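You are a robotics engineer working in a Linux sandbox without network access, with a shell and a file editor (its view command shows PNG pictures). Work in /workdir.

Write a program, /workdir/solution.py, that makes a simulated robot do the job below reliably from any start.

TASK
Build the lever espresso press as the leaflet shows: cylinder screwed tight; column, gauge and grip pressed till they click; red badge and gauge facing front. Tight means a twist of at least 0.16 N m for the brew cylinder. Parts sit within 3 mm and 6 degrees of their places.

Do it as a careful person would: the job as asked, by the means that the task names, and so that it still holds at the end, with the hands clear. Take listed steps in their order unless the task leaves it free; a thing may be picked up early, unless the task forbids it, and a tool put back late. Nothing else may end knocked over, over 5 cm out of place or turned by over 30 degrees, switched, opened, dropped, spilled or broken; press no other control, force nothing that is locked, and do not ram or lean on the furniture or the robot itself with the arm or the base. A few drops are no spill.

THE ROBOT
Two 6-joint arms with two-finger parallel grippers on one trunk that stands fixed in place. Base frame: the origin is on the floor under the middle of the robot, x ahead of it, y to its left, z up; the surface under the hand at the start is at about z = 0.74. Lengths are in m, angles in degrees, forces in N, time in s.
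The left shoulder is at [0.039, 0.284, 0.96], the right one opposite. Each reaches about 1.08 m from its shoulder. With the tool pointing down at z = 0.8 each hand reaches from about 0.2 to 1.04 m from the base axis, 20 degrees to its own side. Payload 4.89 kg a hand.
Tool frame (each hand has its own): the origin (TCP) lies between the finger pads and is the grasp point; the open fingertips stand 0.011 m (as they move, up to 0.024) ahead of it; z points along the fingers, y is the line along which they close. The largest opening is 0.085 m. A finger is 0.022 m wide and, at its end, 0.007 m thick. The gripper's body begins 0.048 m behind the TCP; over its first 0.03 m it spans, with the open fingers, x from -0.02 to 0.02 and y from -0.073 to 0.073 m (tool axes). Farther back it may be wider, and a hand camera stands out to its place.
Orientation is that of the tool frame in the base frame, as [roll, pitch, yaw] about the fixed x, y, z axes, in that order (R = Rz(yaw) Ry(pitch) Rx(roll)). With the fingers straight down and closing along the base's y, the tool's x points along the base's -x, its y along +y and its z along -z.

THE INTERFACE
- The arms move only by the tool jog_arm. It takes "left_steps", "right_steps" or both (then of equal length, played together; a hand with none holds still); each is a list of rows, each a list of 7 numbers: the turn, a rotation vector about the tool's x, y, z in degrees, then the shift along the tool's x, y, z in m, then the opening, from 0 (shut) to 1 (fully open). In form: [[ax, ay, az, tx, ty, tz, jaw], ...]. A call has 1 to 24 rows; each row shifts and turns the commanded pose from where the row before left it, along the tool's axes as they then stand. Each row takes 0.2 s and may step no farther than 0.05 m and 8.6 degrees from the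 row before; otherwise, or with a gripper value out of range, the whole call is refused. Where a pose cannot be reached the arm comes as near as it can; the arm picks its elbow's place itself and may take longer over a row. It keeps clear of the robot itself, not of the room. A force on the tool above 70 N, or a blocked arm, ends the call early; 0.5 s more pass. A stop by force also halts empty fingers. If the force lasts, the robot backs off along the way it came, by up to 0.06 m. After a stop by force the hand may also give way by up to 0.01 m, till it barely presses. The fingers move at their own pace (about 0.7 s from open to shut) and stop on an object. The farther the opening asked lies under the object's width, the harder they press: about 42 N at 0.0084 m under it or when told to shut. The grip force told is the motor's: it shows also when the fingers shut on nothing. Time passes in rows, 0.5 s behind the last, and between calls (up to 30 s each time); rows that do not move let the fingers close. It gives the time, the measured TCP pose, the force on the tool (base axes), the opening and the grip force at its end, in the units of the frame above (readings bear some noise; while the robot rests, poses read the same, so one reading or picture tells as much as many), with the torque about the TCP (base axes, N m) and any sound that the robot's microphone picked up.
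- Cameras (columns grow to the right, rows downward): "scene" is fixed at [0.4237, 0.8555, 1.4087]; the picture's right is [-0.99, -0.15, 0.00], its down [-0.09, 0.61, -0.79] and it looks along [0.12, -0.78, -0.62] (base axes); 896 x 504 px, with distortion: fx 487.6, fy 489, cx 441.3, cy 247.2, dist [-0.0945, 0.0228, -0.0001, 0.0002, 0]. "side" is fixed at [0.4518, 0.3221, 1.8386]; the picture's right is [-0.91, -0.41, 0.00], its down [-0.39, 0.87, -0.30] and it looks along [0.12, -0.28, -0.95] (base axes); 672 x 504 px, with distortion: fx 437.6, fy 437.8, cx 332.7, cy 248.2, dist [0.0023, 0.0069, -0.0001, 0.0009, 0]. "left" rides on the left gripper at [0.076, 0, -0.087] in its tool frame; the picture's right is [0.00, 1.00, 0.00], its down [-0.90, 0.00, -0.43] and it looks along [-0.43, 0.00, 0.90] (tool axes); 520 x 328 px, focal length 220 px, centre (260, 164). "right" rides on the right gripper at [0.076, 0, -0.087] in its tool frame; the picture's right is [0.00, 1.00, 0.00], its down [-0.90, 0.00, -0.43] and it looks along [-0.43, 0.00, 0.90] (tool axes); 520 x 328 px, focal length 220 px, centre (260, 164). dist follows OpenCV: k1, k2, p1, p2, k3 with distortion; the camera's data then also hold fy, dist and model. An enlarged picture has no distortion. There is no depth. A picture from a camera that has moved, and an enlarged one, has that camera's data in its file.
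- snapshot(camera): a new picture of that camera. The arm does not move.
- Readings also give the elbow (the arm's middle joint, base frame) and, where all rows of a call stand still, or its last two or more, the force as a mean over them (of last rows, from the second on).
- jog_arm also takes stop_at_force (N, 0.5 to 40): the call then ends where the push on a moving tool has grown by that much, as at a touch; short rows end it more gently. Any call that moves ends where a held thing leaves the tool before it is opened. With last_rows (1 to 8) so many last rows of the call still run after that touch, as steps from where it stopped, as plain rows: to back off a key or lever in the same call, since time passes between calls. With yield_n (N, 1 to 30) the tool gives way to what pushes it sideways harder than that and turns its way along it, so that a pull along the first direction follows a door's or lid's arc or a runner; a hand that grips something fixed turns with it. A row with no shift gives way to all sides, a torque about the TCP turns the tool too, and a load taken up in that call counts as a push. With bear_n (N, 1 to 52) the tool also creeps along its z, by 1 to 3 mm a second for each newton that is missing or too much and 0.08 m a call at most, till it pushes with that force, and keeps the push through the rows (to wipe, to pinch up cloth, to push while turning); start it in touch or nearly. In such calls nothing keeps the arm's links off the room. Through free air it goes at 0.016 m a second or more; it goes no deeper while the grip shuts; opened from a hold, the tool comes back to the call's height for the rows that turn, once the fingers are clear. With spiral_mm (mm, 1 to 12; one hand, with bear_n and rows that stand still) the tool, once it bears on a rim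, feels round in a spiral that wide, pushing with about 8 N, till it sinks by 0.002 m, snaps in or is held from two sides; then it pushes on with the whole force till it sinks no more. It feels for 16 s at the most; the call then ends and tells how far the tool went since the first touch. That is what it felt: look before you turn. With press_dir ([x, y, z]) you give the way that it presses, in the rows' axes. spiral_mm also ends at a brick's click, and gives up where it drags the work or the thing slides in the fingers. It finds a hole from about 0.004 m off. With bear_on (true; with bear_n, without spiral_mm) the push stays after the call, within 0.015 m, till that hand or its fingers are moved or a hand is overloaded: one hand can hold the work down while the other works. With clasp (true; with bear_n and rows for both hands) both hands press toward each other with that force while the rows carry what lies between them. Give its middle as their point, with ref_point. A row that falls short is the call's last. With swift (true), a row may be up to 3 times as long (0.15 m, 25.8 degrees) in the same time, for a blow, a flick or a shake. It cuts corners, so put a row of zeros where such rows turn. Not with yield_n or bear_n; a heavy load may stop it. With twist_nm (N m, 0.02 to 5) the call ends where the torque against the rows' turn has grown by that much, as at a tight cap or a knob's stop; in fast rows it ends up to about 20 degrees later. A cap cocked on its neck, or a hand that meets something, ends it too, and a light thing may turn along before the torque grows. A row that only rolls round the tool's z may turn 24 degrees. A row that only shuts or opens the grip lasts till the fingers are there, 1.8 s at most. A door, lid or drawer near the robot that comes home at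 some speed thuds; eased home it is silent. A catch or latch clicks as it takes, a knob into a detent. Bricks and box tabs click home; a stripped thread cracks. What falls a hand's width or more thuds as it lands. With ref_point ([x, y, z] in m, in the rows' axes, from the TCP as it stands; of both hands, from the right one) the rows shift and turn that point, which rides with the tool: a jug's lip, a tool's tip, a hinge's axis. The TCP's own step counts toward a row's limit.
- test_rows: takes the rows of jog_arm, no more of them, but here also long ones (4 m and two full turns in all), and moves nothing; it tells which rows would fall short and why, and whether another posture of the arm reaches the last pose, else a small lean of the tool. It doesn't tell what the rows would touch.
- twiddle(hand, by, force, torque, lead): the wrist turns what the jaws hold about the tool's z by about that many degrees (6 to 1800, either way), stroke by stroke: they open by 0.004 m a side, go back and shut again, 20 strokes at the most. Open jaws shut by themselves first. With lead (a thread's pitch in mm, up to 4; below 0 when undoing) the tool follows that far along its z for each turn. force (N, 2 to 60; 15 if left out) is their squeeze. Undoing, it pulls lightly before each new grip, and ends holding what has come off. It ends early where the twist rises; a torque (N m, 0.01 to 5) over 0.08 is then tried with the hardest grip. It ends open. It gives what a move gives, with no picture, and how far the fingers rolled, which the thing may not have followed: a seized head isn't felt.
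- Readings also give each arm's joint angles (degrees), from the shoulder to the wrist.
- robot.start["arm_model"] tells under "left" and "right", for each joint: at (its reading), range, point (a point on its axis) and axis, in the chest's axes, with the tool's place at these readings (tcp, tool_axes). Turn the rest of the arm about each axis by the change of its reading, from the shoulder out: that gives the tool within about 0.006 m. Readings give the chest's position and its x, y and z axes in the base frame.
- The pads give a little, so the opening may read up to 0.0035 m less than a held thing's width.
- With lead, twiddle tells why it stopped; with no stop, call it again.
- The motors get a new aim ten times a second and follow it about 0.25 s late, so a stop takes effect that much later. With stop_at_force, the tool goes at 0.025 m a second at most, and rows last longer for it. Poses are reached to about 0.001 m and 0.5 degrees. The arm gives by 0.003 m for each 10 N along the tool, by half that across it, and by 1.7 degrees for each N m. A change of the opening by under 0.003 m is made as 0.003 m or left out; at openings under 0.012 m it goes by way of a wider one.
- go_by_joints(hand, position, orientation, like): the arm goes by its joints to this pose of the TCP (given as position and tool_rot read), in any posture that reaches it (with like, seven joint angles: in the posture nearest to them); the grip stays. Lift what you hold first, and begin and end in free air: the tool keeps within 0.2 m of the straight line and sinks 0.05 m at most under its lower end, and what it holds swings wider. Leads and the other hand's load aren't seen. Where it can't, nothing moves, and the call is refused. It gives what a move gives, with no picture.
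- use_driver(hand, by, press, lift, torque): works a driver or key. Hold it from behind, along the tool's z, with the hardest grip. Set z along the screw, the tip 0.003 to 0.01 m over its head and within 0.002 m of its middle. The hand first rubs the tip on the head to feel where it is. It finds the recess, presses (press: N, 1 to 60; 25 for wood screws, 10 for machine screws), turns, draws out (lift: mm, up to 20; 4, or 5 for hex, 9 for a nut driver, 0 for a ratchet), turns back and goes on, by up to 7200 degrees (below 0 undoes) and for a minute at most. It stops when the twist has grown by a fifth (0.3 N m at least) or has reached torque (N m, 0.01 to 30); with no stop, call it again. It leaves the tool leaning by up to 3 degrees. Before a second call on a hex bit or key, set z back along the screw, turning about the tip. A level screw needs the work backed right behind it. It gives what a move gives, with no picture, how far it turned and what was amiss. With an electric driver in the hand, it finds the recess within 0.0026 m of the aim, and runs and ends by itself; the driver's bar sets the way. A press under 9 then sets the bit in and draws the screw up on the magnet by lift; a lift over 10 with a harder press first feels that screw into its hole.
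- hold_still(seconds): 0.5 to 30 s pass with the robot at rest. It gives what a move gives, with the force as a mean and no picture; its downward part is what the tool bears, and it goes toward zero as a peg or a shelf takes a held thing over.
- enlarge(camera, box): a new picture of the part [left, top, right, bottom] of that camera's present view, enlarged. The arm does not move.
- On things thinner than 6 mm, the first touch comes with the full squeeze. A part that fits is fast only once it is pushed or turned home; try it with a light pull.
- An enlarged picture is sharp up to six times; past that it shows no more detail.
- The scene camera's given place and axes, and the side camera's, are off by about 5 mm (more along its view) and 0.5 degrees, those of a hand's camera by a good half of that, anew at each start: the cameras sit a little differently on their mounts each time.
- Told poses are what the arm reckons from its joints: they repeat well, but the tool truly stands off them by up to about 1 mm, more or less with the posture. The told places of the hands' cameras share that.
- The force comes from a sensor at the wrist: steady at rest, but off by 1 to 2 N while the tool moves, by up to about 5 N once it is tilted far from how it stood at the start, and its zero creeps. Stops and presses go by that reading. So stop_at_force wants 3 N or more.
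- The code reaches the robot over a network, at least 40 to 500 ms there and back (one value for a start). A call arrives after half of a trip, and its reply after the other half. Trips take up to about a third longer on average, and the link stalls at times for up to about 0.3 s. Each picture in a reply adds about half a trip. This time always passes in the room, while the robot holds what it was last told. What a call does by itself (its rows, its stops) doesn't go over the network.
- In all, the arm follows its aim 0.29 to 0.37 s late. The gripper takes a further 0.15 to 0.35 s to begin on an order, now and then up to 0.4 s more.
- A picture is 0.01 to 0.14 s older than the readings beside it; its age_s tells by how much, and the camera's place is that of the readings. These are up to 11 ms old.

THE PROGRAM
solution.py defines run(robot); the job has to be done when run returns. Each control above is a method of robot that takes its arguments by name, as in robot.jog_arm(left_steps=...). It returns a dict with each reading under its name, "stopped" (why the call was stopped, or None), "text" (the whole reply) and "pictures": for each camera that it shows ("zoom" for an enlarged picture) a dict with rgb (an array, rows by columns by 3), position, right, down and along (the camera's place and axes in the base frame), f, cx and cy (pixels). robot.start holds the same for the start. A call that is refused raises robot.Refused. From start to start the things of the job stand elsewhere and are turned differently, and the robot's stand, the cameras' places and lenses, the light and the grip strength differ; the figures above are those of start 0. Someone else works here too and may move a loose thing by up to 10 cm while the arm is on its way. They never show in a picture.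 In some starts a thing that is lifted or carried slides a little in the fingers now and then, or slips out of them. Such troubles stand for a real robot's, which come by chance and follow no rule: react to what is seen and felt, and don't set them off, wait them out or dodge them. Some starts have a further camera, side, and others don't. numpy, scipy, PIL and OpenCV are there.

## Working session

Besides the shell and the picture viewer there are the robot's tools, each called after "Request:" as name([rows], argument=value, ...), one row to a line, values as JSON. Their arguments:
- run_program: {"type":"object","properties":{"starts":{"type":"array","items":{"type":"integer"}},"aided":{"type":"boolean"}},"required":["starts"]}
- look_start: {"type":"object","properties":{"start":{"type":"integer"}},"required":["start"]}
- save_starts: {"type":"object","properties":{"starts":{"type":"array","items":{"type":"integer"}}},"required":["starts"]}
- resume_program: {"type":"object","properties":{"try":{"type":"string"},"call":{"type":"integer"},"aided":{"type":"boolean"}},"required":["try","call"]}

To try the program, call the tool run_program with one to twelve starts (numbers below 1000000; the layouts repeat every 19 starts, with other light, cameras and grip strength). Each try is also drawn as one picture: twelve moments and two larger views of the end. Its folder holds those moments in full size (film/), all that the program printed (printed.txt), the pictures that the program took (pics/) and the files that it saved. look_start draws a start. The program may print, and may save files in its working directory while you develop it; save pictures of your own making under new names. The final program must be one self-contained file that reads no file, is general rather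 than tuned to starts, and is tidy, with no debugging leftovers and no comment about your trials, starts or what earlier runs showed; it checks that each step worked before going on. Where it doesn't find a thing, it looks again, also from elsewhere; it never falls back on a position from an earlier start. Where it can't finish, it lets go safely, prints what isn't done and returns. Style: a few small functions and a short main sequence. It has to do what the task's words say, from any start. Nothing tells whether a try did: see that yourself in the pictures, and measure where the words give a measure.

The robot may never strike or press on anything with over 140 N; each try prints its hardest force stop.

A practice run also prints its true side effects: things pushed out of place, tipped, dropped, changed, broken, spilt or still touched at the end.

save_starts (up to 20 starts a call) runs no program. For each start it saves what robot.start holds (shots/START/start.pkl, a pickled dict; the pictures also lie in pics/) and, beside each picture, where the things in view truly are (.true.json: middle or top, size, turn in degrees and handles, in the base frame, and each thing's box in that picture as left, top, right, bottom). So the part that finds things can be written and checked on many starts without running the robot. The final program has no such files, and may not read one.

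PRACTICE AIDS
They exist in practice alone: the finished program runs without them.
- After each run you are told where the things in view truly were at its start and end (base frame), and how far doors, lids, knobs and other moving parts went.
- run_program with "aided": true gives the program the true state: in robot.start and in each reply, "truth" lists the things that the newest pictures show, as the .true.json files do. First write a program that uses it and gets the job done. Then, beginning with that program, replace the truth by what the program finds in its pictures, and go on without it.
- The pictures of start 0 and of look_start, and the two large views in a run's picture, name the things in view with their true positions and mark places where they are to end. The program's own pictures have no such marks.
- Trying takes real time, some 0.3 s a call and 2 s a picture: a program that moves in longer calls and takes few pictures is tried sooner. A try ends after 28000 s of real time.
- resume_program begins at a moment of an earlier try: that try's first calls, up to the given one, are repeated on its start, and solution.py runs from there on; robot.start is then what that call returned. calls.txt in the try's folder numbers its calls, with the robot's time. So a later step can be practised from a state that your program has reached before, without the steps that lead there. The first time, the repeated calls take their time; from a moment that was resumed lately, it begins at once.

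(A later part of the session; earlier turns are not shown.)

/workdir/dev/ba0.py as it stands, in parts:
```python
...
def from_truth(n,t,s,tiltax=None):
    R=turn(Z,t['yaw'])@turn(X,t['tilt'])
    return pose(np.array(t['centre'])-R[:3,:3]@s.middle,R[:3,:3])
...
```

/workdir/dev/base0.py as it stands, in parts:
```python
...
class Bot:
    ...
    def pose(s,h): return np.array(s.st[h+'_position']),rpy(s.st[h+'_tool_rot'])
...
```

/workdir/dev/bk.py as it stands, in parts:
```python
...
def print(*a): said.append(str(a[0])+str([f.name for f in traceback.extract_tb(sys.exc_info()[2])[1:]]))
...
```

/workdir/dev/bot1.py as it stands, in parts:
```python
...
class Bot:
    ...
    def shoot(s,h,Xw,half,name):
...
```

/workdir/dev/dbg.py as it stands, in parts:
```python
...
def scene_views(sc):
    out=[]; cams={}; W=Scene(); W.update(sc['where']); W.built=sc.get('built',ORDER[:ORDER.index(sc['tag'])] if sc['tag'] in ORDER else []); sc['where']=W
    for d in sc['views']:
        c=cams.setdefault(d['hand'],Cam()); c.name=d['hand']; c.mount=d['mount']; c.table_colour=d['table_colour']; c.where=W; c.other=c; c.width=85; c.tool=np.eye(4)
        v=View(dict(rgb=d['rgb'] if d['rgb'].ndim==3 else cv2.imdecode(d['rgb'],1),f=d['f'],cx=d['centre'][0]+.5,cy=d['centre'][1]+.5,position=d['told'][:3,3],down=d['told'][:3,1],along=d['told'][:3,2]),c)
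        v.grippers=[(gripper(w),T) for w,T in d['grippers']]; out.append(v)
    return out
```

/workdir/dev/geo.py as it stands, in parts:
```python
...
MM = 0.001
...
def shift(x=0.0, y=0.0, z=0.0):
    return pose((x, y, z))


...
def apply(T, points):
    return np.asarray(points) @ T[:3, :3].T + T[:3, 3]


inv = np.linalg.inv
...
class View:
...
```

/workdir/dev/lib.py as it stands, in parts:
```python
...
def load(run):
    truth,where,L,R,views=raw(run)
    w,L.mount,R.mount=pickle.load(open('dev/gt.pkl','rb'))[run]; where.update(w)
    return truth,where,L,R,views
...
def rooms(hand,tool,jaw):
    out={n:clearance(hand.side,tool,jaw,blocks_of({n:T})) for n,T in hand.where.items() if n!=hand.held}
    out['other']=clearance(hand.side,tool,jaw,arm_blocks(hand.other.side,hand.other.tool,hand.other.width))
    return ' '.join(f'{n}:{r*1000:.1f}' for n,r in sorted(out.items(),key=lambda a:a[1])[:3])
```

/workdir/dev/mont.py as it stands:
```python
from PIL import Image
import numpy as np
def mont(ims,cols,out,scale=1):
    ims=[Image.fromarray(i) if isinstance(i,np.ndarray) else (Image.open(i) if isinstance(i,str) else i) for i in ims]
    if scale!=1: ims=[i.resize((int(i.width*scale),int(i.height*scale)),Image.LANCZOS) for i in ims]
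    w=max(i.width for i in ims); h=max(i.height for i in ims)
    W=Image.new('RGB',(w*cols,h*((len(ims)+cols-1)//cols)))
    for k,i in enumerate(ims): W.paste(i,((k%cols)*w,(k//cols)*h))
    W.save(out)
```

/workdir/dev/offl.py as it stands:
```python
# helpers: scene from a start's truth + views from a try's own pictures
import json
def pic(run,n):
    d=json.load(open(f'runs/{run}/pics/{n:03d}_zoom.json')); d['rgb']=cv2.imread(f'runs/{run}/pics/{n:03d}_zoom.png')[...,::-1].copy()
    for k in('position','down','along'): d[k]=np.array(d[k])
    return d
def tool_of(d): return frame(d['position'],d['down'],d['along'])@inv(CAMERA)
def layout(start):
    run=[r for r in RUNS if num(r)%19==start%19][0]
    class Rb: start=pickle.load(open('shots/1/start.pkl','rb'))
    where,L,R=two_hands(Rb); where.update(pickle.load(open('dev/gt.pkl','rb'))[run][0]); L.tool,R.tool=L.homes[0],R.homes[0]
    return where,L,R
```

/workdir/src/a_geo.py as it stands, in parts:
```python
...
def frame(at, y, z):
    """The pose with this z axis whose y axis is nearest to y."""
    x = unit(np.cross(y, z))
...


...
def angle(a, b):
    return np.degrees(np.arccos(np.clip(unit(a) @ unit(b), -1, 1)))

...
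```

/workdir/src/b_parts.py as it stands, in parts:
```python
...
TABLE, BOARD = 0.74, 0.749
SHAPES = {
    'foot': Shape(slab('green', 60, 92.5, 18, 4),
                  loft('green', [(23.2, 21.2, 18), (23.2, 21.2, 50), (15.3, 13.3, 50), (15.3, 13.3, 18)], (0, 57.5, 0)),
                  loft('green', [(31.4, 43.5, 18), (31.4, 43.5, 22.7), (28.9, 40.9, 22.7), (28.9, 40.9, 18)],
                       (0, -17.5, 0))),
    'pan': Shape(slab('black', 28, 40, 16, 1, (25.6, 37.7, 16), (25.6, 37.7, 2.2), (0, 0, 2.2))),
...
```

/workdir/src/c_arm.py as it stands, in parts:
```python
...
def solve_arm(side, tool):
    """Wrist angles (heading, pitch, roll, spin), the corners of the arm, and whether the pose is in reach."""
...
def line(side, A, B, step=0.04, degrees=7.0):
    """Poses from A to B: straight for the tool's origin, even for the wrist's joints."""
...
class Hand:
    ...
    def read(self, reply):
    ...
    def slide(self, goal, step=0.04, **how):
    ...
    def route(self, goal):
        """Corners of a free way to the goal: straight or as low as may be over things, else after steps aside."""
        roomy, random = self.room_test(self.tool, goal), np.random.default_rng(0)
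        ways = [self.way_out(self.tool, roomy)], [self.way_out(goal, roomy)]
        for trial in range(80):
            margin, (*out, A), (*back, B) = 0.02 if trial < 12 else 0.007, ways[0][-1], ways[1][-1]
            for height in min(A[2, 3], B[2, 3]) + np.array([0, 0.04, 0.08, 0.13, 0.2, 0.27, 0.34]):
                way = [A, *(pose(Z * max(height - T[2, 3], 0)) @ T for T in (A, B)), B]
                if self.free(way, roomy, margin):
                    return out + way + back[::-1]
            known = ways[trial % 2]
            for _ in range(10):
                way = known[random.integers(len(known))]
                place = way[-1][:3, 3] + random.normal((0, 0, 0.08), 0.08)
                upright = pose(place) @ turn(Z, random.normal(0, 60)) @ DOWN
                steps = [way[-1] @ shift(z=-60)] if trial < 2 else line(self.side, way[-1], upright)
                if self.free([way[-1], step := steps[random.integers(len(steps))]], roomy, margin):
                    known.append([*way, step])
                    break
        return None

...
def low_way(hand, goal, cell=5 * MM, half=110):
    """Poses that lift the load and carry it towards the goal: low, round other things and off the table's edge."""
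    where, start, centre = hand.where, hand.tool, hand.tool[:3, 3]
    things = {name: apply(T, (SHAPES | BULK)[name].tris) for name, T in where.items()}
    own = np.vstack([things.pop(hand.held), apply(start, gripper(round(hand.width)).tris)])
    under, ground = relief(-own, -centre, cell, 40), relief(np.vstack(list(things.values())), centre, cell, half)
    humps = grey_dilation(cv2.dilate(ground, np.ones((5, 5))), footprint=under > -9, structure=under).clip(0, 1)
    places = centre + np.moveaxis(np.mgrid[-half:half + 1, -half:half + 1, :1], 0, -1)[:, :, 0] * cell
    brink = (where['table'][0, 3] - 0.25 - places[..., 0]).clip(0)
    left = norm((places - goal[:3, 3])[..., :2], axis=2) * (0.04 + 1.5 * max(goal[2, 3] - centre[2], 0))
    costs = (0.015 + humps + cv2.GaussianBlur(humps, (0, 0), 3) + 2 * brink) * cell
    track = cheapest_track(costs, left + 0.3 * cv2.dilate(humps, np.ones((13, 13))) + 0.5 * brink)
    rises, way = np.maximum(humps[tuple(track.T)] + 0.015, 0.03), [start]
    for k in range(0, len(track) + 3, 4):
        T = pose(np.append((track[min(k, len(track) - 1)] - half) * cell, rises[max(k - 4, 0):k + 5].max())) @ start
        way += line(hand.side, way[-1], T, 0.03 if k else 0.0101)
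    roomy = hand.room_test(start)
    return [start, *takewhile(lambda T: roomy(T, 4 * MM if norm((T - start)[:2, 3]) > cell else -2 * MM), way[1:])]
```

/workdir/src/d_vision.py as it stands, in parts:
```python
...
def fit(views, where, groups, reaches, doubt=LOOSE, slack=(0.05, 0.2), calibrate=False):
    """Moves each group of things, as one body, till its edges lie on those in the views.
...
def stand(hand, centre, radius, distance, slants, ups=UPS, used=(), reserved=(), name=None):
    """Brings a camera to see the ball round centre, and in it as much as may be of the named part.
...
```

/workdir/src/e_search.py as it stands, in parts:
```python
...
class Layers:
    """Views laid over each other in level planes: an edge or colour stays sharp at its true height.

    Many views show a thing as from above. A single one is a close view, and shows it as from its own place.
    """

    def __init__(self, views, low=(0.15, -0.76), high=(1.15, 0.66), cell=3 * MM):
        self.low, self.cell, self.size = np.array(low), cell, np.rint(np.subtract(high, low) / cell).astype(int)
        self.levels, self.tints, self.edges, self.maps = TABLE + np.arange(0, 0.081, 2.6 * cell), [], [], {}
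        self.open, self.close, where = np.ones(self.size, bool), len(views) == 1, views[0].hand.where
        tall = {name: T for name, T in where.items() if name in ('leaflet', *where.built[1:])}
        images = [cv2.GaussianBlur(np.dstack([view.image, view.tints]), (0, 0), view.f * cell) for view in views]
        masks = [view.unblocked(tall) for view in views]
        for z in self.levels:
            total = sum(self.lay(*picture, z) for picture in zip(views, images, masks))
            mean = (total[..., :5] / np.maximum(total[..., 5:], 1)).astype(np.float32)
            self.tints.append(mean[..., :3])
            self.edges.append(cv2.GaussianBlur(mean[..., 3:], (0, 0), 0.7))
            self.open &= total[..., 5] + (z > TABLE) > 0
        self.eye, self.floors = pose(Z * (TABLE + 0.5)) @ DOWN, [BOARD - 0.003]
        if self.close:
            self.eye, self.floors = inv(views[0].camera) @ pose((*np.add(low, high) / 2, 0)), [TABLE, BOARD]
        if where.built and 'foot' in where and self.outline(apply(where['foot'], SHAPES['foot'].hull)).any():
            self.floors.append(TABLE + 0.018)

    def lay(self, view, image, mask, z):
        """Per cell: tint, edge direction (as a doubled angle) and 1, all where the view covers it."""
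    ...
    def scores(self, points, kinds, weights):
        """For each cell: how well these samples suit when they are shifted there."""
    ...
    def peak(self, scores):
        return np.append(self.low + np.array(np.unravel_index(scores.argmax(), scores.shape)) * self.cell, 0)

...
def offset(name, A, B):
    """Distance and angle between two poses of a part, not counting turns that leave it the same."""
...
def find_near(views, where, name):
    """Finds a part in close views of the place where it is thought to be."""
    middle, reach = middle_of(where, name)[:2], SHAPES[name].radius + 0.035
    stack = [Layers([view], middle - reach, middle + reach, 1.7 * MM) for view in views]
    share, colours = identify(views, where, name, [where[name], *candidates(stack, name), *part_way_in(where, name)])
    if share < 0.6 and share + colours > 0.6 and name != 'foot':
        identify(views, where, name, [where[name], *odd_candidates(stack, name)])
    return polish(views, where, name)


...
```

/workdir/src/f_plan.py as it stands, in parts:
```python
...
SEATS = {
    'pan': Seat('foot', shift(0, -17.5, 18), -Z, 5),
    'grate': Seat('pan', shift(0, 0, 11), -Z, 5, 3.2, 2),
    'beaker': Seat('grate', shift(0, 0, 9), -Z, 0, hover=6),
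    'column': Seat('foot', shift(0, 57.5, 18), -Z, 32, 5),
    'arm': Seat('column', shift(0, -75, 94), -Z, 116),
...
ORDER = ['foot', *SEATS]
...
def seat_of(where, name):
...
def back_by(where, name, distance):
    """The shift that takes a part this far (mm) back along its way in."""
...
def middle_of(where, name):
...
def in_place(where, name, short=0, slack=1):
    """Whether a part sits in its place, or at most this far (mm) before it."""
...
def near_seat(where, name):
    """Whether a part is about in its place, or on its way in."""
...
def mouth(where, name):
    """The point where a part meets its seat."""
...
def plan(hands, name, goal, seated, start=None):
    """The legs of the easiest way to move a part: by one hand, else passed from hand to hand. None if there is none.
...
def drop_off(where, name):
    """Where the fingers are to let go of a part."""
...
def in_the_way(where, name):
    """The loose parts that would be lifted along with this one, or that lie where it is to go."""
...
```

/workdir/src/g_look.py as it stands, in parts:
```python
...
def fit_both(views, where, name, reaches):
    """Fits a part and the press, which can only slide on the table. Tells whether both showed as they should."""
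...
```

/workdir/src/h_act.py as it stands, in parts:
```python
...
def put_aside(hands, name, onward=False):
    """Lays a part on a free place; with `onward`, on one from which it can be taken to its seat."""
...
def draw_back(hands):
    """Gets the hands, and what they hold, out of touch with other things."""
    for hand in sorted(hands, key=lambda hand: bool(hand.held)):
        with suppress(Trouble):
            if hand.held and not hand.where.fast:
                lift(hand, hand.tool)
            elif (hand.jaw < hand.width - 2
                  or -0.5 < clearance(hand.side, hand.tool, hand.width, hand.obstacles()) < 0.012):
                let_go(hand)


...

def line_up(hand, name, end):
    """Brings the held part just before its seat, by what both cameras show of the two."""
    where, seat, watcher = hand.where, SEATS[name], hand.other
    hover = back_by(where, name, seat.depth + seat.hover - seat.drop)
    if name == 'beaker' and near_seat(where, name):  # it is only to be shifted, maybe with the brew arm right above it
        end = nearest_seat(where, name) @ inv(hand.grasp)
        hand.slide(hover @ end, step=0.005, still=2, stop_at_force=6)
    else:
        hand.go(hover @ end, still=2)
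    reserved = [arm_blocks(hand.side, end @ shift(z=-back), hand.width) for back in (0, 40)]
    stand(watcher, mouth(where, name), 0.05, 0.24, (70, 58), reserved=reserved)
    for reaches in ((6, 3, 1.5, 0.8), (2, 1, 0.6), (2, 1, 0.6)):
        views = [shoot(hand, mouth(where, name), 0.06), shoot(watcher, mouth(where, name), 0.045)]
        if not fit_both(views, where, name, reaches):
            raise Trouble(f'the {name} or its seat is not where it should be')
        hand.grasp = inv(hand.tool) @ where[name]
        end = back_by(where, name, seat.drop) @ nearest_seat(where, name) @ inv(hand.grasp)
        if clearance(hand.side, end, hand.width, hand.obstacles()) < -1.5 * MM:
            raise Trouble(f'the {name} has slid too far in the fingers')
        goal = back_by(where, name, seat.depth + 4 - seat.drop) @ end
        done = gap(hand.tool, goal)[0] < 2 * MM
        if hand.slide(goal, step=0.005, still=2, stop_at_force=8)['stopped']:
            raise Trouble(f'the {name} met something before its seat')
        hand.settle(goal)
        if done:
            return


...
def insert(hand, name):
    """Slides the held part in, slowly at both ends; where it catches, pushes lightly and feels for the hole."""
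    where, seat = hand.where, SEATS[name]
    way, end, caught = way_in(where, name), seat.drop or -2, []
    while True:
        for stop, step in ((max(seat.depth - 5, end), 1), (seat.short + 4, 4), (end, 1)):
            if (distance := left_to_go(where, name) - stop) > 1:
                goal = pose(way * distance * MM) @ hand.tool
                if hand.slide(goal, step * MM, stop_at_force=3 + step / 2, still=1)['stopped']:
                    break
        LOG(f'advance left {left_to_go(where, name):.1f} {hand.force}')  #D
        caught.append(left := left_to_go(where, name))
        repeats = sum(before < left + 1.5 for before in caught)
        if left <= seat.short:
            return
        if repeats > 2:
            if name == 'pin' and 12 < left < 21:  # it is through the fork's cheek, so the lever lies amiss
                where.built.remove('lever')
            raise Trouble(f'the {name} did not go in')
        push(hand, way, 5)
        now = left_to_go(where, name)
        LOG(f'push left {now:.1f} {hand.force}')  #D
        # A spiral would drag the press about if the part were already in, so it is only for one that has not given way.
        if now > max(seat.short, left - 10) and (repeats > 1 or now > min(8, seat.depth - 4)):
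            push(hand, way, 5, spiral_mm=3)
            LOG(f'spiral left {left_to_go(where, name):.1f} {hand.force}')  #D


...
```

```bash
cd /workdir && cat > dev/t.py <<'E'
exec(open('dev/lib.py').read()); exec(open('dev/offl.py').read())
where,L,R=layout(83); hands=L,R
where['foot']=from_truth('foot',dict(centre=[0.542,-0.009,0.765],yaw=-90,tilt=0)); where.built=ORDER[:4]
for n in ORDER[1:4]: where[n]=seat_of(where,n)
T0=tool_of(pic('059_start83',376))@shift(z=40); T1=tool_of(pic('059_start83',396))
C=pose((0.784,0.324,1.159))@frame((0,0,0),Z,Y)@pose(-SHAPES['column'].middle)
L.held='column'; L.grasp=inv(T1)@C; L.width=L.girth=29; L.jaw=0
print(inv(L.grasp))
for T in (T0,T1): print(np.degrees(solve_arm(1,T)[0]),solve_arm(1,T)[2])
L.tool=T1; where['column']=C; print(rooms(L,T1,29))
for dz in (0,10,20,30,40): print(dz,solve_arm(1,shift(z=dz)@T1)[2],rooms(L,shift(z=dz)@T1,29))
legs=plan(hands,'column',drop_off(where,'column'),True); print([(l.hand.name,l.end) for l in legs])
goal=back_by(where,'column',52)@legs[0].end if len(legs)==1 else legs[0].end
print(np.degrees(solve_arm(1,goal)[0]),solve_arm(1,goal)[2],rooms(L,goal,29))
t=time.time(); w=L.route(goal); print('route',w and len(w),time.time()-t)
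for T in line(1,T1,pose(Z*(T1[2,3]-goal[2,3]))@goal): print(T[:3,3],solve_arm(1,T)[2],rooms(L,T,29))
L.tool=T0; where['column']=T0@L.grasp
print([T[:3,3] for T in low_way(L,goal)][-3:])
E
python3 dev/t.py
```

```text
[[ 0.01  1.   -0.    0.01]
 [ 0.74 -0.01 -0.67  0.01]
 [-0.67  0.   -0.74  0.15]
 [ 0.    0.    0.    1.  ]]
[ 20.55  20.57 -43.26  61.06] True
[ 20.61  21.03 -44.01  60.39] True
table:6.4 leaflet:380.7 frame board:416.3
0 True table:6.4 leaflet:380.7 frame board:416.3
10 True table:-2.7 leaflet:384.8 foot:418.4
20 True table:-11.4 leaflet:389.0 foot:417.5
30 True table:-19.6 leaflet:393.4 foot:416.4
40 True table:-27.0 leaflet:398.1 foot:415.1
[('left', array([[ 0.74, -0.01, -0.67,  0.61],
       [-0.01, -1.  ,  0.  , -0.01],
       [-0.67,  0.  , -0.74,  0.91],
       [ 0.  ,  0.  ,  0.  ,  1.  ]]))]
[ -22.11   40.05  -14.47 -163.75] True leaflet:33.9 beaker:118.2 table:135.1
route 9 1.9855852127075195
[0.77 0.36 1.17] True table:4.5 leaflet:373.1 arm:412.0
[0.77 0.35 1.17] True table:2.6 leaflet:365.6 arm:407.8
[0.77 0.34 1.17] True table:0.8 leaflet:358.1 arm:403.7
[0.76 0.33 1.17] True table:-0.9 leaflet:350.6 arm:399.7
[0.76 0.32 1.17] True table:-2.5 leaflet:343.3 arm:395.9
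[0.76 0.32 1.17] True table:-4.1 leaflet:336.3 arm:392.2
[0.75 0.31 1.17] True table:-5.7 leaflet:329.4 arm:388.8
[0.75 0.3  1.17] True table:-7.5 leaflet:322.4 arm:385.5
[0.74 0.29 1.17] True table:-9.3 leaflet:315.0 arm:382.5
[0.74 0.28 1.17] True table:-10.9 leaflet:308.0 arm:379.7
[0.74 0.27 1.17] True table:-12.6 leaflet:301.5 arm:377.1
[0.73 0.26 1.17] True table:-14.1 leaflet:295.4 arm:374.6
[0.73 0.25 1.17] True table:-15.5 leaflet:289.7 arm:372.3
[0.73 0.25 1.17] True table:-16.9 leaflet:284.7 arm:370.2
[0.72 0.24 1.17] True table:-18.1 leaflet:280.1 arm:368.3
[0.72 0.23 1.17] True table:-19.3 leaflet:276.1 arm:366.6
[0.71 0.22 1.17] True table:-20.4 leaflet:272.6 arm:365.1
[0.71 0.21 1.17] True table:-21.4 leaflet:269.1 arm:363.8
[0.71 0.2  1.17] True table:-22.3 leaflet:266.1 arm:362.8
[0.7  0.19 1.17] True table:-23.1 leaflet:261.7 arm:361.6
[0.7  0.19 1.17] True table:-23.9 leaflet:255.9 arm:360.5
[0.7  0.18 1.17] True table:-24.5 leaflet:250.6 arm:359.6
[0.69 0.17 1.17] True table:-25.0 leaflet:245.7 arm:359.0
[0.69 0.16 1.17] True table:-25.5 leaflet:241.4 arm:358.6
[0.68 0.15 1.17] True table:-25.8 leaflet:237.6 arm:358.3
[0.68 0.14 1.17] True table:-26.1 leaflet:231.6 arm:358.2
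[0.68 0.13 1.17] True table:-26.2 leaflet:223.3 arm:358.2
[0.67 0.12 1.17] False table:-1000.0 leaflet:-1000.0 foot:-1000.0
[0.67 0.12 1.17] False table:-1000.0 leaflet:-1000.0 foot:-1000.0
[0.67 0.11 1.17] False table:-1000.0 leaflet:-1000.0 foot:-1000.0
[0.66 0.1  1.17] False table:-1000.0 leaflet:-1000.0 foot:-1000.0
[0.66 0.09 1.17] False table:-1000.0 leaflet:-1000.0 foot:-1000.0
[0.65 0.08 1.17] False table:-1000.0 leaflet:-1000.0 foot:-1000.0
[0.65 0.07 1.17] False table:-1000.0 leaflet:-1000.0 foot:-1000.0
[0.65 0.06 1.17] False table:-1000.0 leaflet:-1000.0 foot:-1000.0
[0.64 0.06 1.17] False table:-1000.0 leaflet:-1000.0 foot:-1000.0
[0.64 0.05 1.17] False table:-1000.0 leaflet:-1000.0 foot:-1000.0
[0.64 0.04 1.17] False table:-1000.0 leaflet:-1000.0 foot:-1000.0
[0.63 0.03 1.17] False table:-1000.0 leaflet:-1000.0 foot:-1000.0
[0.63 0.02 1.17] False table:-1000.0 leaflet:-1000.0 foot:-1000.0
[0.62 0.01 1.17] False table:-1000.0 leaflet:-1000.0 foot:-1000.0
[0.62 0.   1.17] False table:-1000.0 leaflet:-1000.0 foot:-1000.0
[ 0.62 -0.01  1.17] False table:-1000.0 leaflet:-1000.0 foot:-1000.0
[ 0.61 -0.01  1.17] False table:-1000.0 leaflet:-1000.0 foot:-1000.0
[array([0.78, 0.37, 1.16]), array([0.78, 0.37, 1.17]), array([0.78, 0.37, 1.18])]
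```

```bash
cd /workdir && for p in column arm; do for f in runs/0{27,29,3,4}*/printed.txt; do s=$(grep -h "\] $p: \(advance\|spiral\|push\|plan\)" $f | sed 's/.*: \(advance\|spiral\|push\) left \([-0-9.]*\).*/\1 \2/; s/.*: plan/plan/' | tr '\n' ';' | sed 's/advance/a/g;s/spiral/S/g;s/push/p/g'); [ -n "$s" ] && echo "$p $(echo $f | cut -d/ -f2) $s"; done; done; grep -h "column: line up" runs/03[1-4]*/printed.txt | cut -c1-150 | head -40
```

```text
column 027_start13 plan left(3,35) right(55,0);a 1.7;
column 029_start10 plan left(49,45);plan left(4,35) right(55,15);a 1.7;
column 029_start11 plan left(17,38) right(52,15);a 29.6;S 1.7;a 1.7;
column 031_start31 plan left(52,45);a 1.9;
column 031_start33 plan left(48,45);plan left(45,40);a 1.9;
column 031_start34 plan left(52,45);a 1.8;
column 031_start35 plan left(2,35) right(55,0);a 1.7;
column 032_start34 plan left(52,45);a 1.5;
column 032_start36 plan left(50,45);a 29.8;[259] column: S {'S_mm': 3} left 0.3 [ 2.3 -0.9 -2.7] the left tool went since the first touch: [0.0007, 0.0007, -0.0289] | stopped in row 4 (left hand): it sank and bears again, or is held from two sides;a 0.3;
column 032_start37 plan left(21,48) right(56,15);a 1.8;
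column 032_start38 plan left(47,45);a 1.5;
column 033_start39 plan left(30,28) right(47,15);a 2.1;
column 033_start40 plan left(17,38) right(52,15);a 2.0;
column 033_start44 plan left(5,42) right(48,0);a 31.1;[230] column: S {'S_mm': 3} left 2.3 [-0.1  0.2 -1.8] the right tool went since the first touch: [0.0005, 0.0006, -0.0282] | stopped in row 4 (right hand): it sank and bears again, or is held from two sides;a 2.3;
column 034_start45 plan left(41,45);a 30.2;[236] column: S {'S_mm': 3} left 1.3 [-2.   3.2 -0.5] the left tool went since the first touch: [0.0006, -0.0016, 0.0];a 1.4;
column 034_start46 plan left(3,39) right(51,0);plan left(39,37) right(49,0);a 1.8;
column 034_start47 plan left(50,45);a 29.6;[321] column: S {'S_mm': 3} left 0.7 [ 1.9 -4.  -1.3] the left tool went since the first touch: [-0.0006, 0.001, -0.0006];a 0.8;
column 037_start53 plan left(52,45);a 1.3;
column 040_start60 plan left(4,42) right(48,0);a 2.1;
column 042_start61 plan left(3,35) right(55,15);plan left(35,43) right(64,15);a 29.8;[391] column: S {'S_mm': 3} left 1.9 [-4.2  0.7  1.3];a 1.9;
arm 027_start13 plan left(30,30);a 114.2;S 34.7;a -0.4;
arm 029_start10 plan left(30,30);plan right(30,30);a 81.4;S 39.9;a -0.3;
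arm 029_start11 plan left(32,30);a 34.8;S 0.3;a 0.4;
arm 031_start31 plan left(30,30);a 4.2;S -0.5;a -0.6;
arm 031_start33 plan left(30,30);a 113.3;S 33.9;a -0.3;
arm 031_start34 plan left(26,30);a -0.2;
arm 031_start35 plan left(30,30);a 114.3;S 34.4;a -0.3;
arm 032_start34 plan left(26,30);a 25.1;[304] arm: S {'S_mm': 3} left -0.0 [0.9 1.8 1.6] the left tool went since the first touch: [0.0006, -0.0004, 0.0] | stopped in row 4 (left hand): it sank and bears again, or is held from two sides;a -0.0;
arm 032_start36 plan left(30,30);a -0.4;
arm 032_start37 plan left(30,30);a 3.4;[359] arm: S {} left -0.1 [-1.4  0.6  4.3] ;a -0.1;
arm 032_start38 plan left(30,30);a 114.4;[287] arm: S {'S_mm': 3} left 77.0 [-1.8 -2.7 -1.1] ;a -0.5;
arm 033_start39 plan left(30,30);a -0.5;
arm 033_start40 plan left(30,30);a 23.5;[339] arm: S {'S_mm': 3} left 0.2 [ 1.1  0.4 -2. ] the left tool went since the first touch: [0.0002, -0.0006, 0.0002];a 0.0;
arm 033_start44 plan left(30,30);a 37.0;[296] arm: S {'S_mm': 3} left -0.8 [-3.   7.3  4.3] the left tool went since the first touch: [-0.0005, 0.0012, -0.0015];a -0.8;
arm 034_start45 plan left(34,30);a -0.4;
arm 034_start46 plan left(30,30);a -0.3;
arm 034_start47 plan left(30,30);plan left(30,30);a -0.1;
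arm 037_start53 plan left(26,30);a 59.2;[282] arm: S {'S_mm': 3} left 7.5 [-1.7 -2.4 -1.7];a -0.6;
arm 040_start60 plan left(30,30);a -0.2;
arm 042_start61 plan left(30,30);a -0.5;
[296] column: line up [0.77 0.77] moved [0.31 1.67 0.36] [-0.2  -0.07  0.31] vs truth [ 0.3 -0.1  0.3] tilt 1
[303] column: line up [0.8  0.76] moved [-0.02  0.11 -0.19] [-0.11  0.03 -0.  ] vs truth [ 0.3 -0.8  0.1] tilt 0
[240] column: line up [0.36 0.79] moved [ -6.03   7.68 -14.26] [ 1.29  3.45 -3.59] vs truth [ 12.9   6.  -13. ] tilt 5
[256] column: line up [0.76 0.88] moved [-0.74 -0.25  0.37] [ 0.07  0.24 -0.  ] vs truth [0.3 0.8 0.3] tilt 0
[263] column: line up [0.81 0.87] moved [0.37 0.08 0.19] [-0.04  0.03 -0.17] vs truth [ 0.2 -0.2  0.3] tilt 0
[225] column: line up [0.77 0.8 ] moved [-0.07  1.3   0.66] [ 0.23 -0.26  0.47] vs truth [0.6 0.3 0.7] tilt 0
[232] column: line up [0.8  0.81] moved [ 0.08 -0.3   0.04] [-0.06 -0.   -0.12] vs truth [ 1.  -0.6  0.1] tilt 0
[242] column: line up [0.73 0.83] moved [-0.53 -0.   -0.07] [ 0.13 -0.29 -0.15] vs truth [0.1 0.2 0.7] tilt 0
[249] column: line up [0.76 0.81] moved [-0.05 -0.3  -0.12] [-0.04  0.12 -0.03] vs truth [-0.   0.8  0.1] tilt 0
[231] column: line up [0.77 0.81] moved [-0.14 -3.18  0.7 ] [-1.72 -0.11 -0.03] vs truth [ 1.  -0.3  0.2] tilt 2
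[238] column: line up [0.79 0.8 ] moved [ 0.17 -0.25 -0.29] [ 0.04 -0.13  0.06] vs truth [ 1.3 -0.4  0.7] tilt 0
[245] column: line up [0.78 0.87] moved [-0.23  0.76 -0.1 ] [ 0.04 -0.06  1.02] vs truth [ 0.8  1.3 -0.6] tilt 0
[252] column: line up [0.77 0.86] moved [-0.3   0.14  0.3 ] [-0.07 -0.05 -0.09] vs truth [ 1.1  0.8 -1. ] tilt 1
[286] column: line up [0.67 0.79] moved [ 0.05 -0.59  0.73] [0.36 0.12 0.18] vs truth [0.6 0.3 0.5] tilt 0
[293] column: line up [0.74 0.78] moved [-0.08  0.13 -0.  ] [-0.18 -0.01  0.19] vs truth [-0.2  0.3  0.7] tilt 0
[221] column: line up [0.74 0.84] moved [-0.25  1.98 -1.26] [0.53 0.41 0.07] vs truth [ 1.2  0.5 -0.6] tilt 0
[228] column: line up [0.79 0.82] moved [ 0.21 -1.24  1.03] [-0.26 -0.09 -0.06] vs truth [-0.  -0.8 -0. ] tilt 1
[331] column: line up [0.83 0.8 ] moved [-0.33  0.05 -0.42] [-0.46  0.14 -0.52] vs truth [ 1.  -0.8  0.5] tilt 0
[338] column: line up [0.84 0.8 ] moved [ 0.01 -0.15  0.19] [-0.01  0.02  0.08] vs truth [ 1.  -0.6  0.7] tilt 0
[266] column: line up [0.8  0.83] moved [-0.58  0.71 -0.11] [-0.12 -0.08  0.17] vs truth [0.6 0.4 0.8] tilt 0
[273] column: line up [0.82 0.84] moved [ 0.03 -0.05  0.02] [ 0.03 -0.07  0.13] vs truth [0.2 0.6 0.3] tilt 0
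[216] column: line up [0.77 0.83] moved [ 0.03 -0.26  0.7 ] [0.04 0.26 0.24] vs truth [0.4 0.3 0.8] tilt 0
[223] column: line up [0.79 0.85] moved [-0.16  0.24  0.23] [-0.64  0.14  0.1 ] vs truth [ 0.9 -0.1  1.3] tilt 0
[222] column: line up [0.72 0.82] moved [0.52 1.2  0.21] [ 0.1  -0.03 -0.35] vs truth [ 1.4 -0.2  0.3] tilt 0
[229] column: line up [0.74 0.82] moved [-0.05 -0.13 -0.39] [0.02 0.05 0.12] vs truth [ 0.6 -0.2  0.1] tilt 0
[258] column: line up [0.75 0.7 ] moved [ 0.61 -0.73 -0.48] [-0.23 -0.67  0.33] vs truth [1.1 0.7 0.6] tilt 0
[265] column: line up [0.76 0.69] moved [-0.26 -0.31 -0.32] [-0.04  0.08  0.05] vs truth [0.6 0.1 0.3] tilt 1
[314] column: line up [0.79 0.82] moved [-0.24 -0.99 -0.87] [-2.52 -0.02  0.57] vs truth [0.4 0.2 0.1] tilt 3
[318] column: line up [0.76 0.85] moved [-0.27  0.28 -0.23] [-0.03 -0.11 -0.01] vs truth [ 0.5  1.  -0.4] tilt 0
```

```bash
cd /workdir && python3 - <<'E'
def sub(p,*pairs):
    s=open(p).read()
    for a,b in zip(pairs[::2],pairs[1::2]):
        assert s.count(a)==1,(p,a,s.count(a)); s=s.replace(a,b)
    open(p,'w').write(s)
sub('src/e_search.py',
'''    Many views show a thing as from above. A single one is a close view, and shows it as from its own place.
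''','''    Many views show a thing as from above. A single one is a close view, and shows it as from its own place.
    With a rise, all is sought that much above the table.
''',
'high=(1.15, 0.66), cell=3 * MM):','high=(1.15, 0.66), cell=3 * MM, rise=0):',
'''        self.open, self.close, where = np.ones(self.size, bool), len(views) == 1, views[0].hand.where
        tall = {name: T for name, T in where.items() if name in ('leaflet', *where.built[1:])}
''','''        self.open, self.close, self.rise, where = np.ones(self.size, bool), len(views) == 1, rise, views[0].hand.where
        tall = {name: T for name, T in where.items() if name in ('leaflet', *where.built[1:]) and not rise}
''',
'pose((*np.add(low, high) / 2, 0))','pose((*np.add(low, high) / 2, rise))',
'self.lay(*picture, z) for','self.lay(*picture, z + rise) for',
'''        return np.append(self.low + np.array(np.unravel_index(scores.argmax(), scores.shape)) * self.cell, 0)''',
'''        return np.append(self.low + np.array(np.unravel_index(scores.argmax(), scores.shape)) * self.cell, self.rise)''',
'''    """Finds a part in close views of the place where it is thought to be."""
''','''    """Finds a part in close views of the place where it is thought to be, on the table or up on the press."""
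''',
'''    stack = [Layers([view], middle - reach, middle + reach, 1.7 * MM) for view in views]
''','''    rise = apply(where[name], SHAPES[name].hull)[:, 2].min() - BOARD
    stack = [Layers([view], middle - reach, middle + reach, 1.7 * MM, rise * (rise > 0.05)) for view in views]
''')
sub('src/c_arm.py',
'np.random.default_rng(0)\n        ways','np.random.default_rng(self.setbacks)\n        ways',
'random.normal((0, 0, 0.08), 0.08)','random.normal(Z * np.clip(1.05 - way[-1][2, 3], -0.08, 0.08), 0.08)',
'''    own = np.vstack([things.pop(hand.held),''','''    things['table'] = things['table'][things['table'][..., 2].min(1) < BOARD]  # not what hangs overhead
    own = np.vstack([things.pop(hand.held),''')
sub('src/i_main.py',
'''        with suppress(Trouble):
            if hand.held and not put_aside(hands, hand.held):
                hand.slide(''','''        with suppress(Trouble):
            if hand.held:
                put_aside(hands, hand.held)
    for hand in hands:
        with suppress(Trouble):
            if hand.held:
                hand.slide(''')
sub('src/h_act.py',
'''    stand(watcher, mouth(where, name), 0.05, 0.24, (70, 58), reserved=reserved)
    for reaches in ((6, 3, 1.5, 0.8), (2, 1, 0.6), (2, 1, 0.6)):
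        views = [shoot(hand, mouth(where, name), 0.06), shoot(watcher, mouth(where, name), 0.045)]
        if not fit_both(views, where, name, reaches):
''','''    stand(hand.other, mouth(where, name), 0.05, 0.24, (70, 58), reserved=reserved)
    for reaches in ((6, 3, 1.5, 0.8), (2, 1, 0.6), (2, 1, 0.6)):
        if not fit_both(watch(hand, name, reserved), where, name, reaches):
''',
'''    where, seat, watcher = hand.where, SEATS[name], hand.other
''','''    where, seat = hand.where, SEATS[name]
''',
'''def line_up(hand, name, end):''','''def watch(hand, name, reserved):
    """Both hands' views of where a part meets its seat. The column may hide that from its own hand: it gets a third."""
    centre = mouth(hand.where, name)
    views = [shoot(hand, centre, 0.06), shoot(hand.other, centre, 0.045)]
    used = [views[1].told[:3, 3] - centre]
    if name == 'column' and stand(hand.other, centre, 0.05, 0.24, (70, 58), used=used, reserved=reserved):
        views.append(shoot(hand.other, centre, 0.045))
    return views


def line_up(hand, name, end):''')
E
python3 dev/t.py | grep -v "^\[0\.[67][0-9 ]* " ; cat > dev/t2.py <<'E'
exec(open('dev/lib.py').read()); exec(open('dev/offl.py').read())
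run='059_start84'
where,L,R=layout(84); hands=L,R
where['foot']=from_truth('foot',dict(centre=[0.547,-0.0565,0.765],yaw=-90,tilt=0)); where.built=ORDER[:7]
for n in ORDER[1:7]: where[n]=seat_of(where,n)
ns=sorted(int(f.split('/')[-1].split('_')[0]) for f in glob.glob(f'runs/{run}/pics/*_zoom.png'))
R.table_colour=np.median(np.log(np.vstack([pic(run,n)['rgb'].reshape(-1,3)[::50] for n in ns[8:16]])+4.),0)
def V(n):
    d=pic(run,n); R.tool=tool_of(d); return View(d,R)
print(fit([V(n) for n in (448,450,591,593,599,601)],where,[where.built],(16,10,6,3,2,1),(.01,.01,.3,.3,.3,.01),(0.6,4),True))
for pair in ((453,455),(457,459),(595,597),(603,605),(607,609)):
  for up in (0,7):
    vs=[V(n) for n in pair]; where['plate']=shift(z=up)@seat_of(where,'plate'); t=time.time()
    q=find_near(vs,where,'plate'); print(pair,np.round(q,2),(middle_of(where,'plate')-(0.519,-0.038,0.879))*1000,angle(where['plate'][:3,2],Z),time.time()-t)
L.tool,R.tool=L.homes[0],R.homes[0]
print(near_seat(where,'plate'),in_the_way(where,'plate'),[(l.hand.name,l.start[:3,2],l.end[:3,2]) for l in plan(hands,'plate',drop_off(where,'plate'),True)])
E
python3 dev/t2.py
```

```text
[[ 0.01  1.   -0.    0.01]
 [ 0.74 -0.01 -0.67  0.01]
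 [-0.67  0.   -0.74  0.15]
 [ 0.    0.    0.    1.  ]]
[ 20.55  20.57 -43.26  61.06] True
[ 20.61  21.03 -44.01  60.39] True
table:6.4 leaflet:380.7 frame board:416.3
0 True table:6.4 leaflet:380.7 frame board:416.3
10 True table:-2.7 leaflet:384.8 foot:418.4
20 True table:-11.4 leaflet:389.0 foot:417.5
30 True table:-19.6 leaflet:393.4 foot:416.4
40 True table:-27.0 leaflet:398.1 foot:415.1
[('left', array([[ 0.74, -0.01, -0.67,  0.61],
       [-0.01, -1.  ,  0.  , -0.01],
       [-0.67,  0.  , -0.74,  0.91],
       [ 0.  ,  0.  ,  0.  ,  1.  ]]))]
[ -22.11   40.05  -14.47 -163.75] True leaflet:33.9 beaker:118.2 table:135.1
route 9 0.5935790538787842
[ 0.62 -0.01  1.17] False table:-1000.0 leaflet:-1000.0 foot:-1000.0
[ 0.61 -0.01  1.17] False table:-1000.0 leaflet:-1000.0 foot:-1000.0
[array([0.65, 0.01, 0.84]), array([0.64, 0.  , 0.84]), array([ 0.63, -0.01,  0.84])]
(array([0.54]), array([1072.04]))
(453, 455) [0.82 0.88] [-0.59 -0.06 -0.59] 0.7894867578407433 1.4963722229003906
(453, 455) [0.83 0.87] [-0.58 -0.05 -0.61] 0.818395051730915 1.5140316486358643
(457, 459) [0.81 0.92] [-0.4   0.35 -0.34] 1.4466028415721173 1.445812702178955
(457, 459) [0.81 0.93] [-0.4   0.35 -0.33] 1.4191518646098724 1.4890658855438232
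(595, 597) [0.78 0.93] [-0.16  0.69 -1.06] 1.862119900308767 1.5543158054351807
(595, 597) [0.78 0.93] [-0.17  0.67 -1.04] 1.8692174114363533 1.6627674102783203
(603, 605) [0.84 0.9 ] [-0.13  0.3  -0.61] 2.311831312296295 1.5753722190856934
(603, 605) [0.85 0.9 ] [-0.13  0.28 -0.61] 2.2787362784973464 1.609785556793213
(607, 609) [0.85 0.92] [ 0.05  0.32 -1.32] 2.3286494028316578 1.581383228302002
(607, 609) [0.85 0.92] [ 0.05  0.32 -1.3 ] 2.300899817083612 1.545408010482788
True [] [('left', array([ 0.04,  0.01, -1.  ]), array([ 0.,  0., -1.]))]
```

```bash
cd /workdir; cat dev/stress.py; cat > dev/t.py <<'E'
exec(open('dev/lib.py').read())
for f in sorted(glob.glob('runs/034*/scenes.pkl'))[:2]:
  for sc in pickle.load(open(f,'rb')):
    name=sc['names'][0]
    if name in ORDER[5:] and sc['msg'].startswith('check'):
        vs=scene_views(sc); W=sc['where']; t=sc['truth'].get(name)
        if not t: continue
        def show(q): d,a=offset(name,W[name],seat_of(W,name)); return f"{np.round(np.array(q,float),2)} err {(middle_of(W,name)-t['centre'])*1000} off {d*1000:.1f} {a:.1f} {in_place(W,name)}"
        t0=time.time(); a=show(0); b=show(find_near(vs,W,name))
        print(f[5:16],name,a,'|',b,f'{time.time()-t0:.0f}s',flush=True)
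E
python3 dev/t.py
```

```text
# ---- dev: let each part fall once on its way, and tell where it is found
DROPS=set(ORDER[8:]); RNG=np.random.default_rng(int(time.time())); _jog=Hand.jog; _locate=locate; ROW={n:int(RNG.integers(2,14)) for n in ORDER}; FELL=set()
def _dropping(self,path,still=0,**how):
    name=self.held
    if name in DROPS and not how and path:
        k=ROW[name]; ROW[name]-=len(path)+2
        if k<len(path):
            k=max(k,0); DROPS.discard(name); FELL.add(name); rows=self.rows(path[:k+3])
            for r in rows[k:]: r[6]=min(1,(self.width+12)/85)
            self.held=None; self.read(self.robot.jog_arm(**{self.name+'_steps':rows[:24]})); self.jaw=min(85,self.width)
            self.where[name]=self.tool@self.grasp; LOG(f'DROP row {k} of {len(path)} at {middle_of(self.where,name)}')
            self.where[name]=landing(self.where,name); raise Trouble(f'the {name} was let fall')
    return _jog(self,path,still,**how)
Hand.jog=_dropping
def locate(hands,name):
    where=hands[0].where; t0=Spy.me.calls; before=middle_of(where,name)
    try: _locate(hands,name)
    finally:
        t=Spy.me.truth.get(name)
        if name in FELL and t:
            FELL.discard(name); LOG(f'landed {np.array(t["centre"])} went {norm((t["centre"]-before)[:2])*1000:.0f} tilt {t["tilt"]} miss {norm(middle_of(where,name)-t["centre"])*1000:.0f} calls {Spy.me.calls-t0}')
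        if t and t['centre'][2]<0.7 or Spy.me.calls-t0>100: raise SystemError('fell off or not found')
034_start45 arm 0.0 err [-0.07  0.36 -0.67] off 0.7 0.8 True | [0.63 0.62] err [-0.11  0.29 -0.91] off 0.9 0.7 True 20s
034_start45 basket 0.0 err [ 0.44 -1.09 -0.37] off 0.3 0.3 True | [0.82 0.55] err [ 0.57 -1.07 -0.4 ] off 0.2 0.4 True 2s
034_start45 plate 0.0 err [ 0.42 -1.08 -0.26] off 0.2 0.3 True | [0.85 0.67] err [ 0.34 -1.28 -0.36] off 0.1 0.3 True 1s
034_start45 cylinder 0.0 err [ 0.24 -1.34  0.36] off 0.3 0.2 True | [0.79 0.46] err [ 0.34 -1.43  0.09] off 0.5 0.2 True 5s
034_start45 sleeve 0.0 err [ 0.24 -1.71  0.23] off 0.2 0.3 True | [0.6 0.5] err [ 0.24 -1.63 -0.22] off 0.6 0.2 True 8s
034_start45 piston 0.0 err [ 0.94 -0.13  0.02] off 0.6 0.8 True | [0.75 0.27] err [ 0.61 -0.09  0.2 ] off 0.3 0.6 True 4s
034_start45 gauge 0.0 err [-0.11 -0.86 -0.2 ] off 0.1 0.5 True | [0.67 0.21] err [-0.41 -1.05 -0.36] off 0.5 0.6 True 5s
034_start45 lever 0.0 err [ 1.05 -0.92 -0.14] off 1.2 0.6 True | [0.71 0.51] err [ 0.88 -1.03 -0.31] off 1.3 0.8 True 4s
034_start45 pin 0.0 err [ 0.62 -0.7  -0.61] off 0.9 1.2 True | [0.52 0.68] err [  6.12 -11.98  12.25] off 17.7 83.0 False 5s
034_start45 grip 0.0 err [ 1.6  -1.05  0.01] off 0.9 0.8 True | [0.7 0.6] err [ 1.63 -1.04  0.58] off 1.4 2.1 True 3s
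034_start46 arm 0.0 err [ 0.61  0.31 -0.39] off 0.6 0.8 True | [0.63 0.53] err [ 0.71  0.2  -0.56] off 0.6 0.9 True 13s
034_start46 basket 0.0 err [ 0.55  0.38 -0.11] off 0.5 0.6 True | [0.84 0.59] err [0.68 0.22 0.02] off 0.7 0.6 True 2s
034_start46 plate 0.0 err [ 1.06  0.83 -0.06] off 0.7 0.5 True | [0.82 0.86] err [0.81 0.73 0.22] off 0.5 0.4 True 1s
034_start46 cylinder 0.0 err [1.06 0.68 0.66] off 0.2 0.3 True | [0.76 0.43] err [0.85 0.53 0.64] off 0.3 0.3 True 5s
034_start46 sleeve 0.0 err [1.   0.02 0.78] off 0.5 0.4 True | [0.61 0.52] err [0.97 0.14 0.85] off 0.6 0.5 True 3s
034_start46 piston 0.0 err [0.87 0.84 0.55] off 0.2 0.5 True | [0.63 0.18] err [0.94 0.88 0.32] off 0.3 0.4 True 4s
034_start46 gauge 0.0 err [ 0.03 -0.35 -0.25] off 0.5 0.6 True | [0.69 0.28] err [-0.1  -7.33  4.01] off 8.2 52.1 False 5s
034_start46 lever 0.0 err [ 0.57 -0.36  0.53] off 1.3 0.8 True | [0.75 0.76] err [ 0.38 -0.04  0.32] off 1.4 1.2 True 4s
034_start46 pin 0.0 err [ 0.7  -0.14 -0.47] off 0.8 1.5 True | [0.74 0.67] err [ 2.1  -0.22 -1.03] off 1.6 5.7 False 2s
034_start46 grip 0.0 err [ 1.17  0.39 -0.03] off 1.1 0.5 True | [0.65 0.71] err [-6.01  0.35  4.29] off 8.5 2.0 False 8s
```

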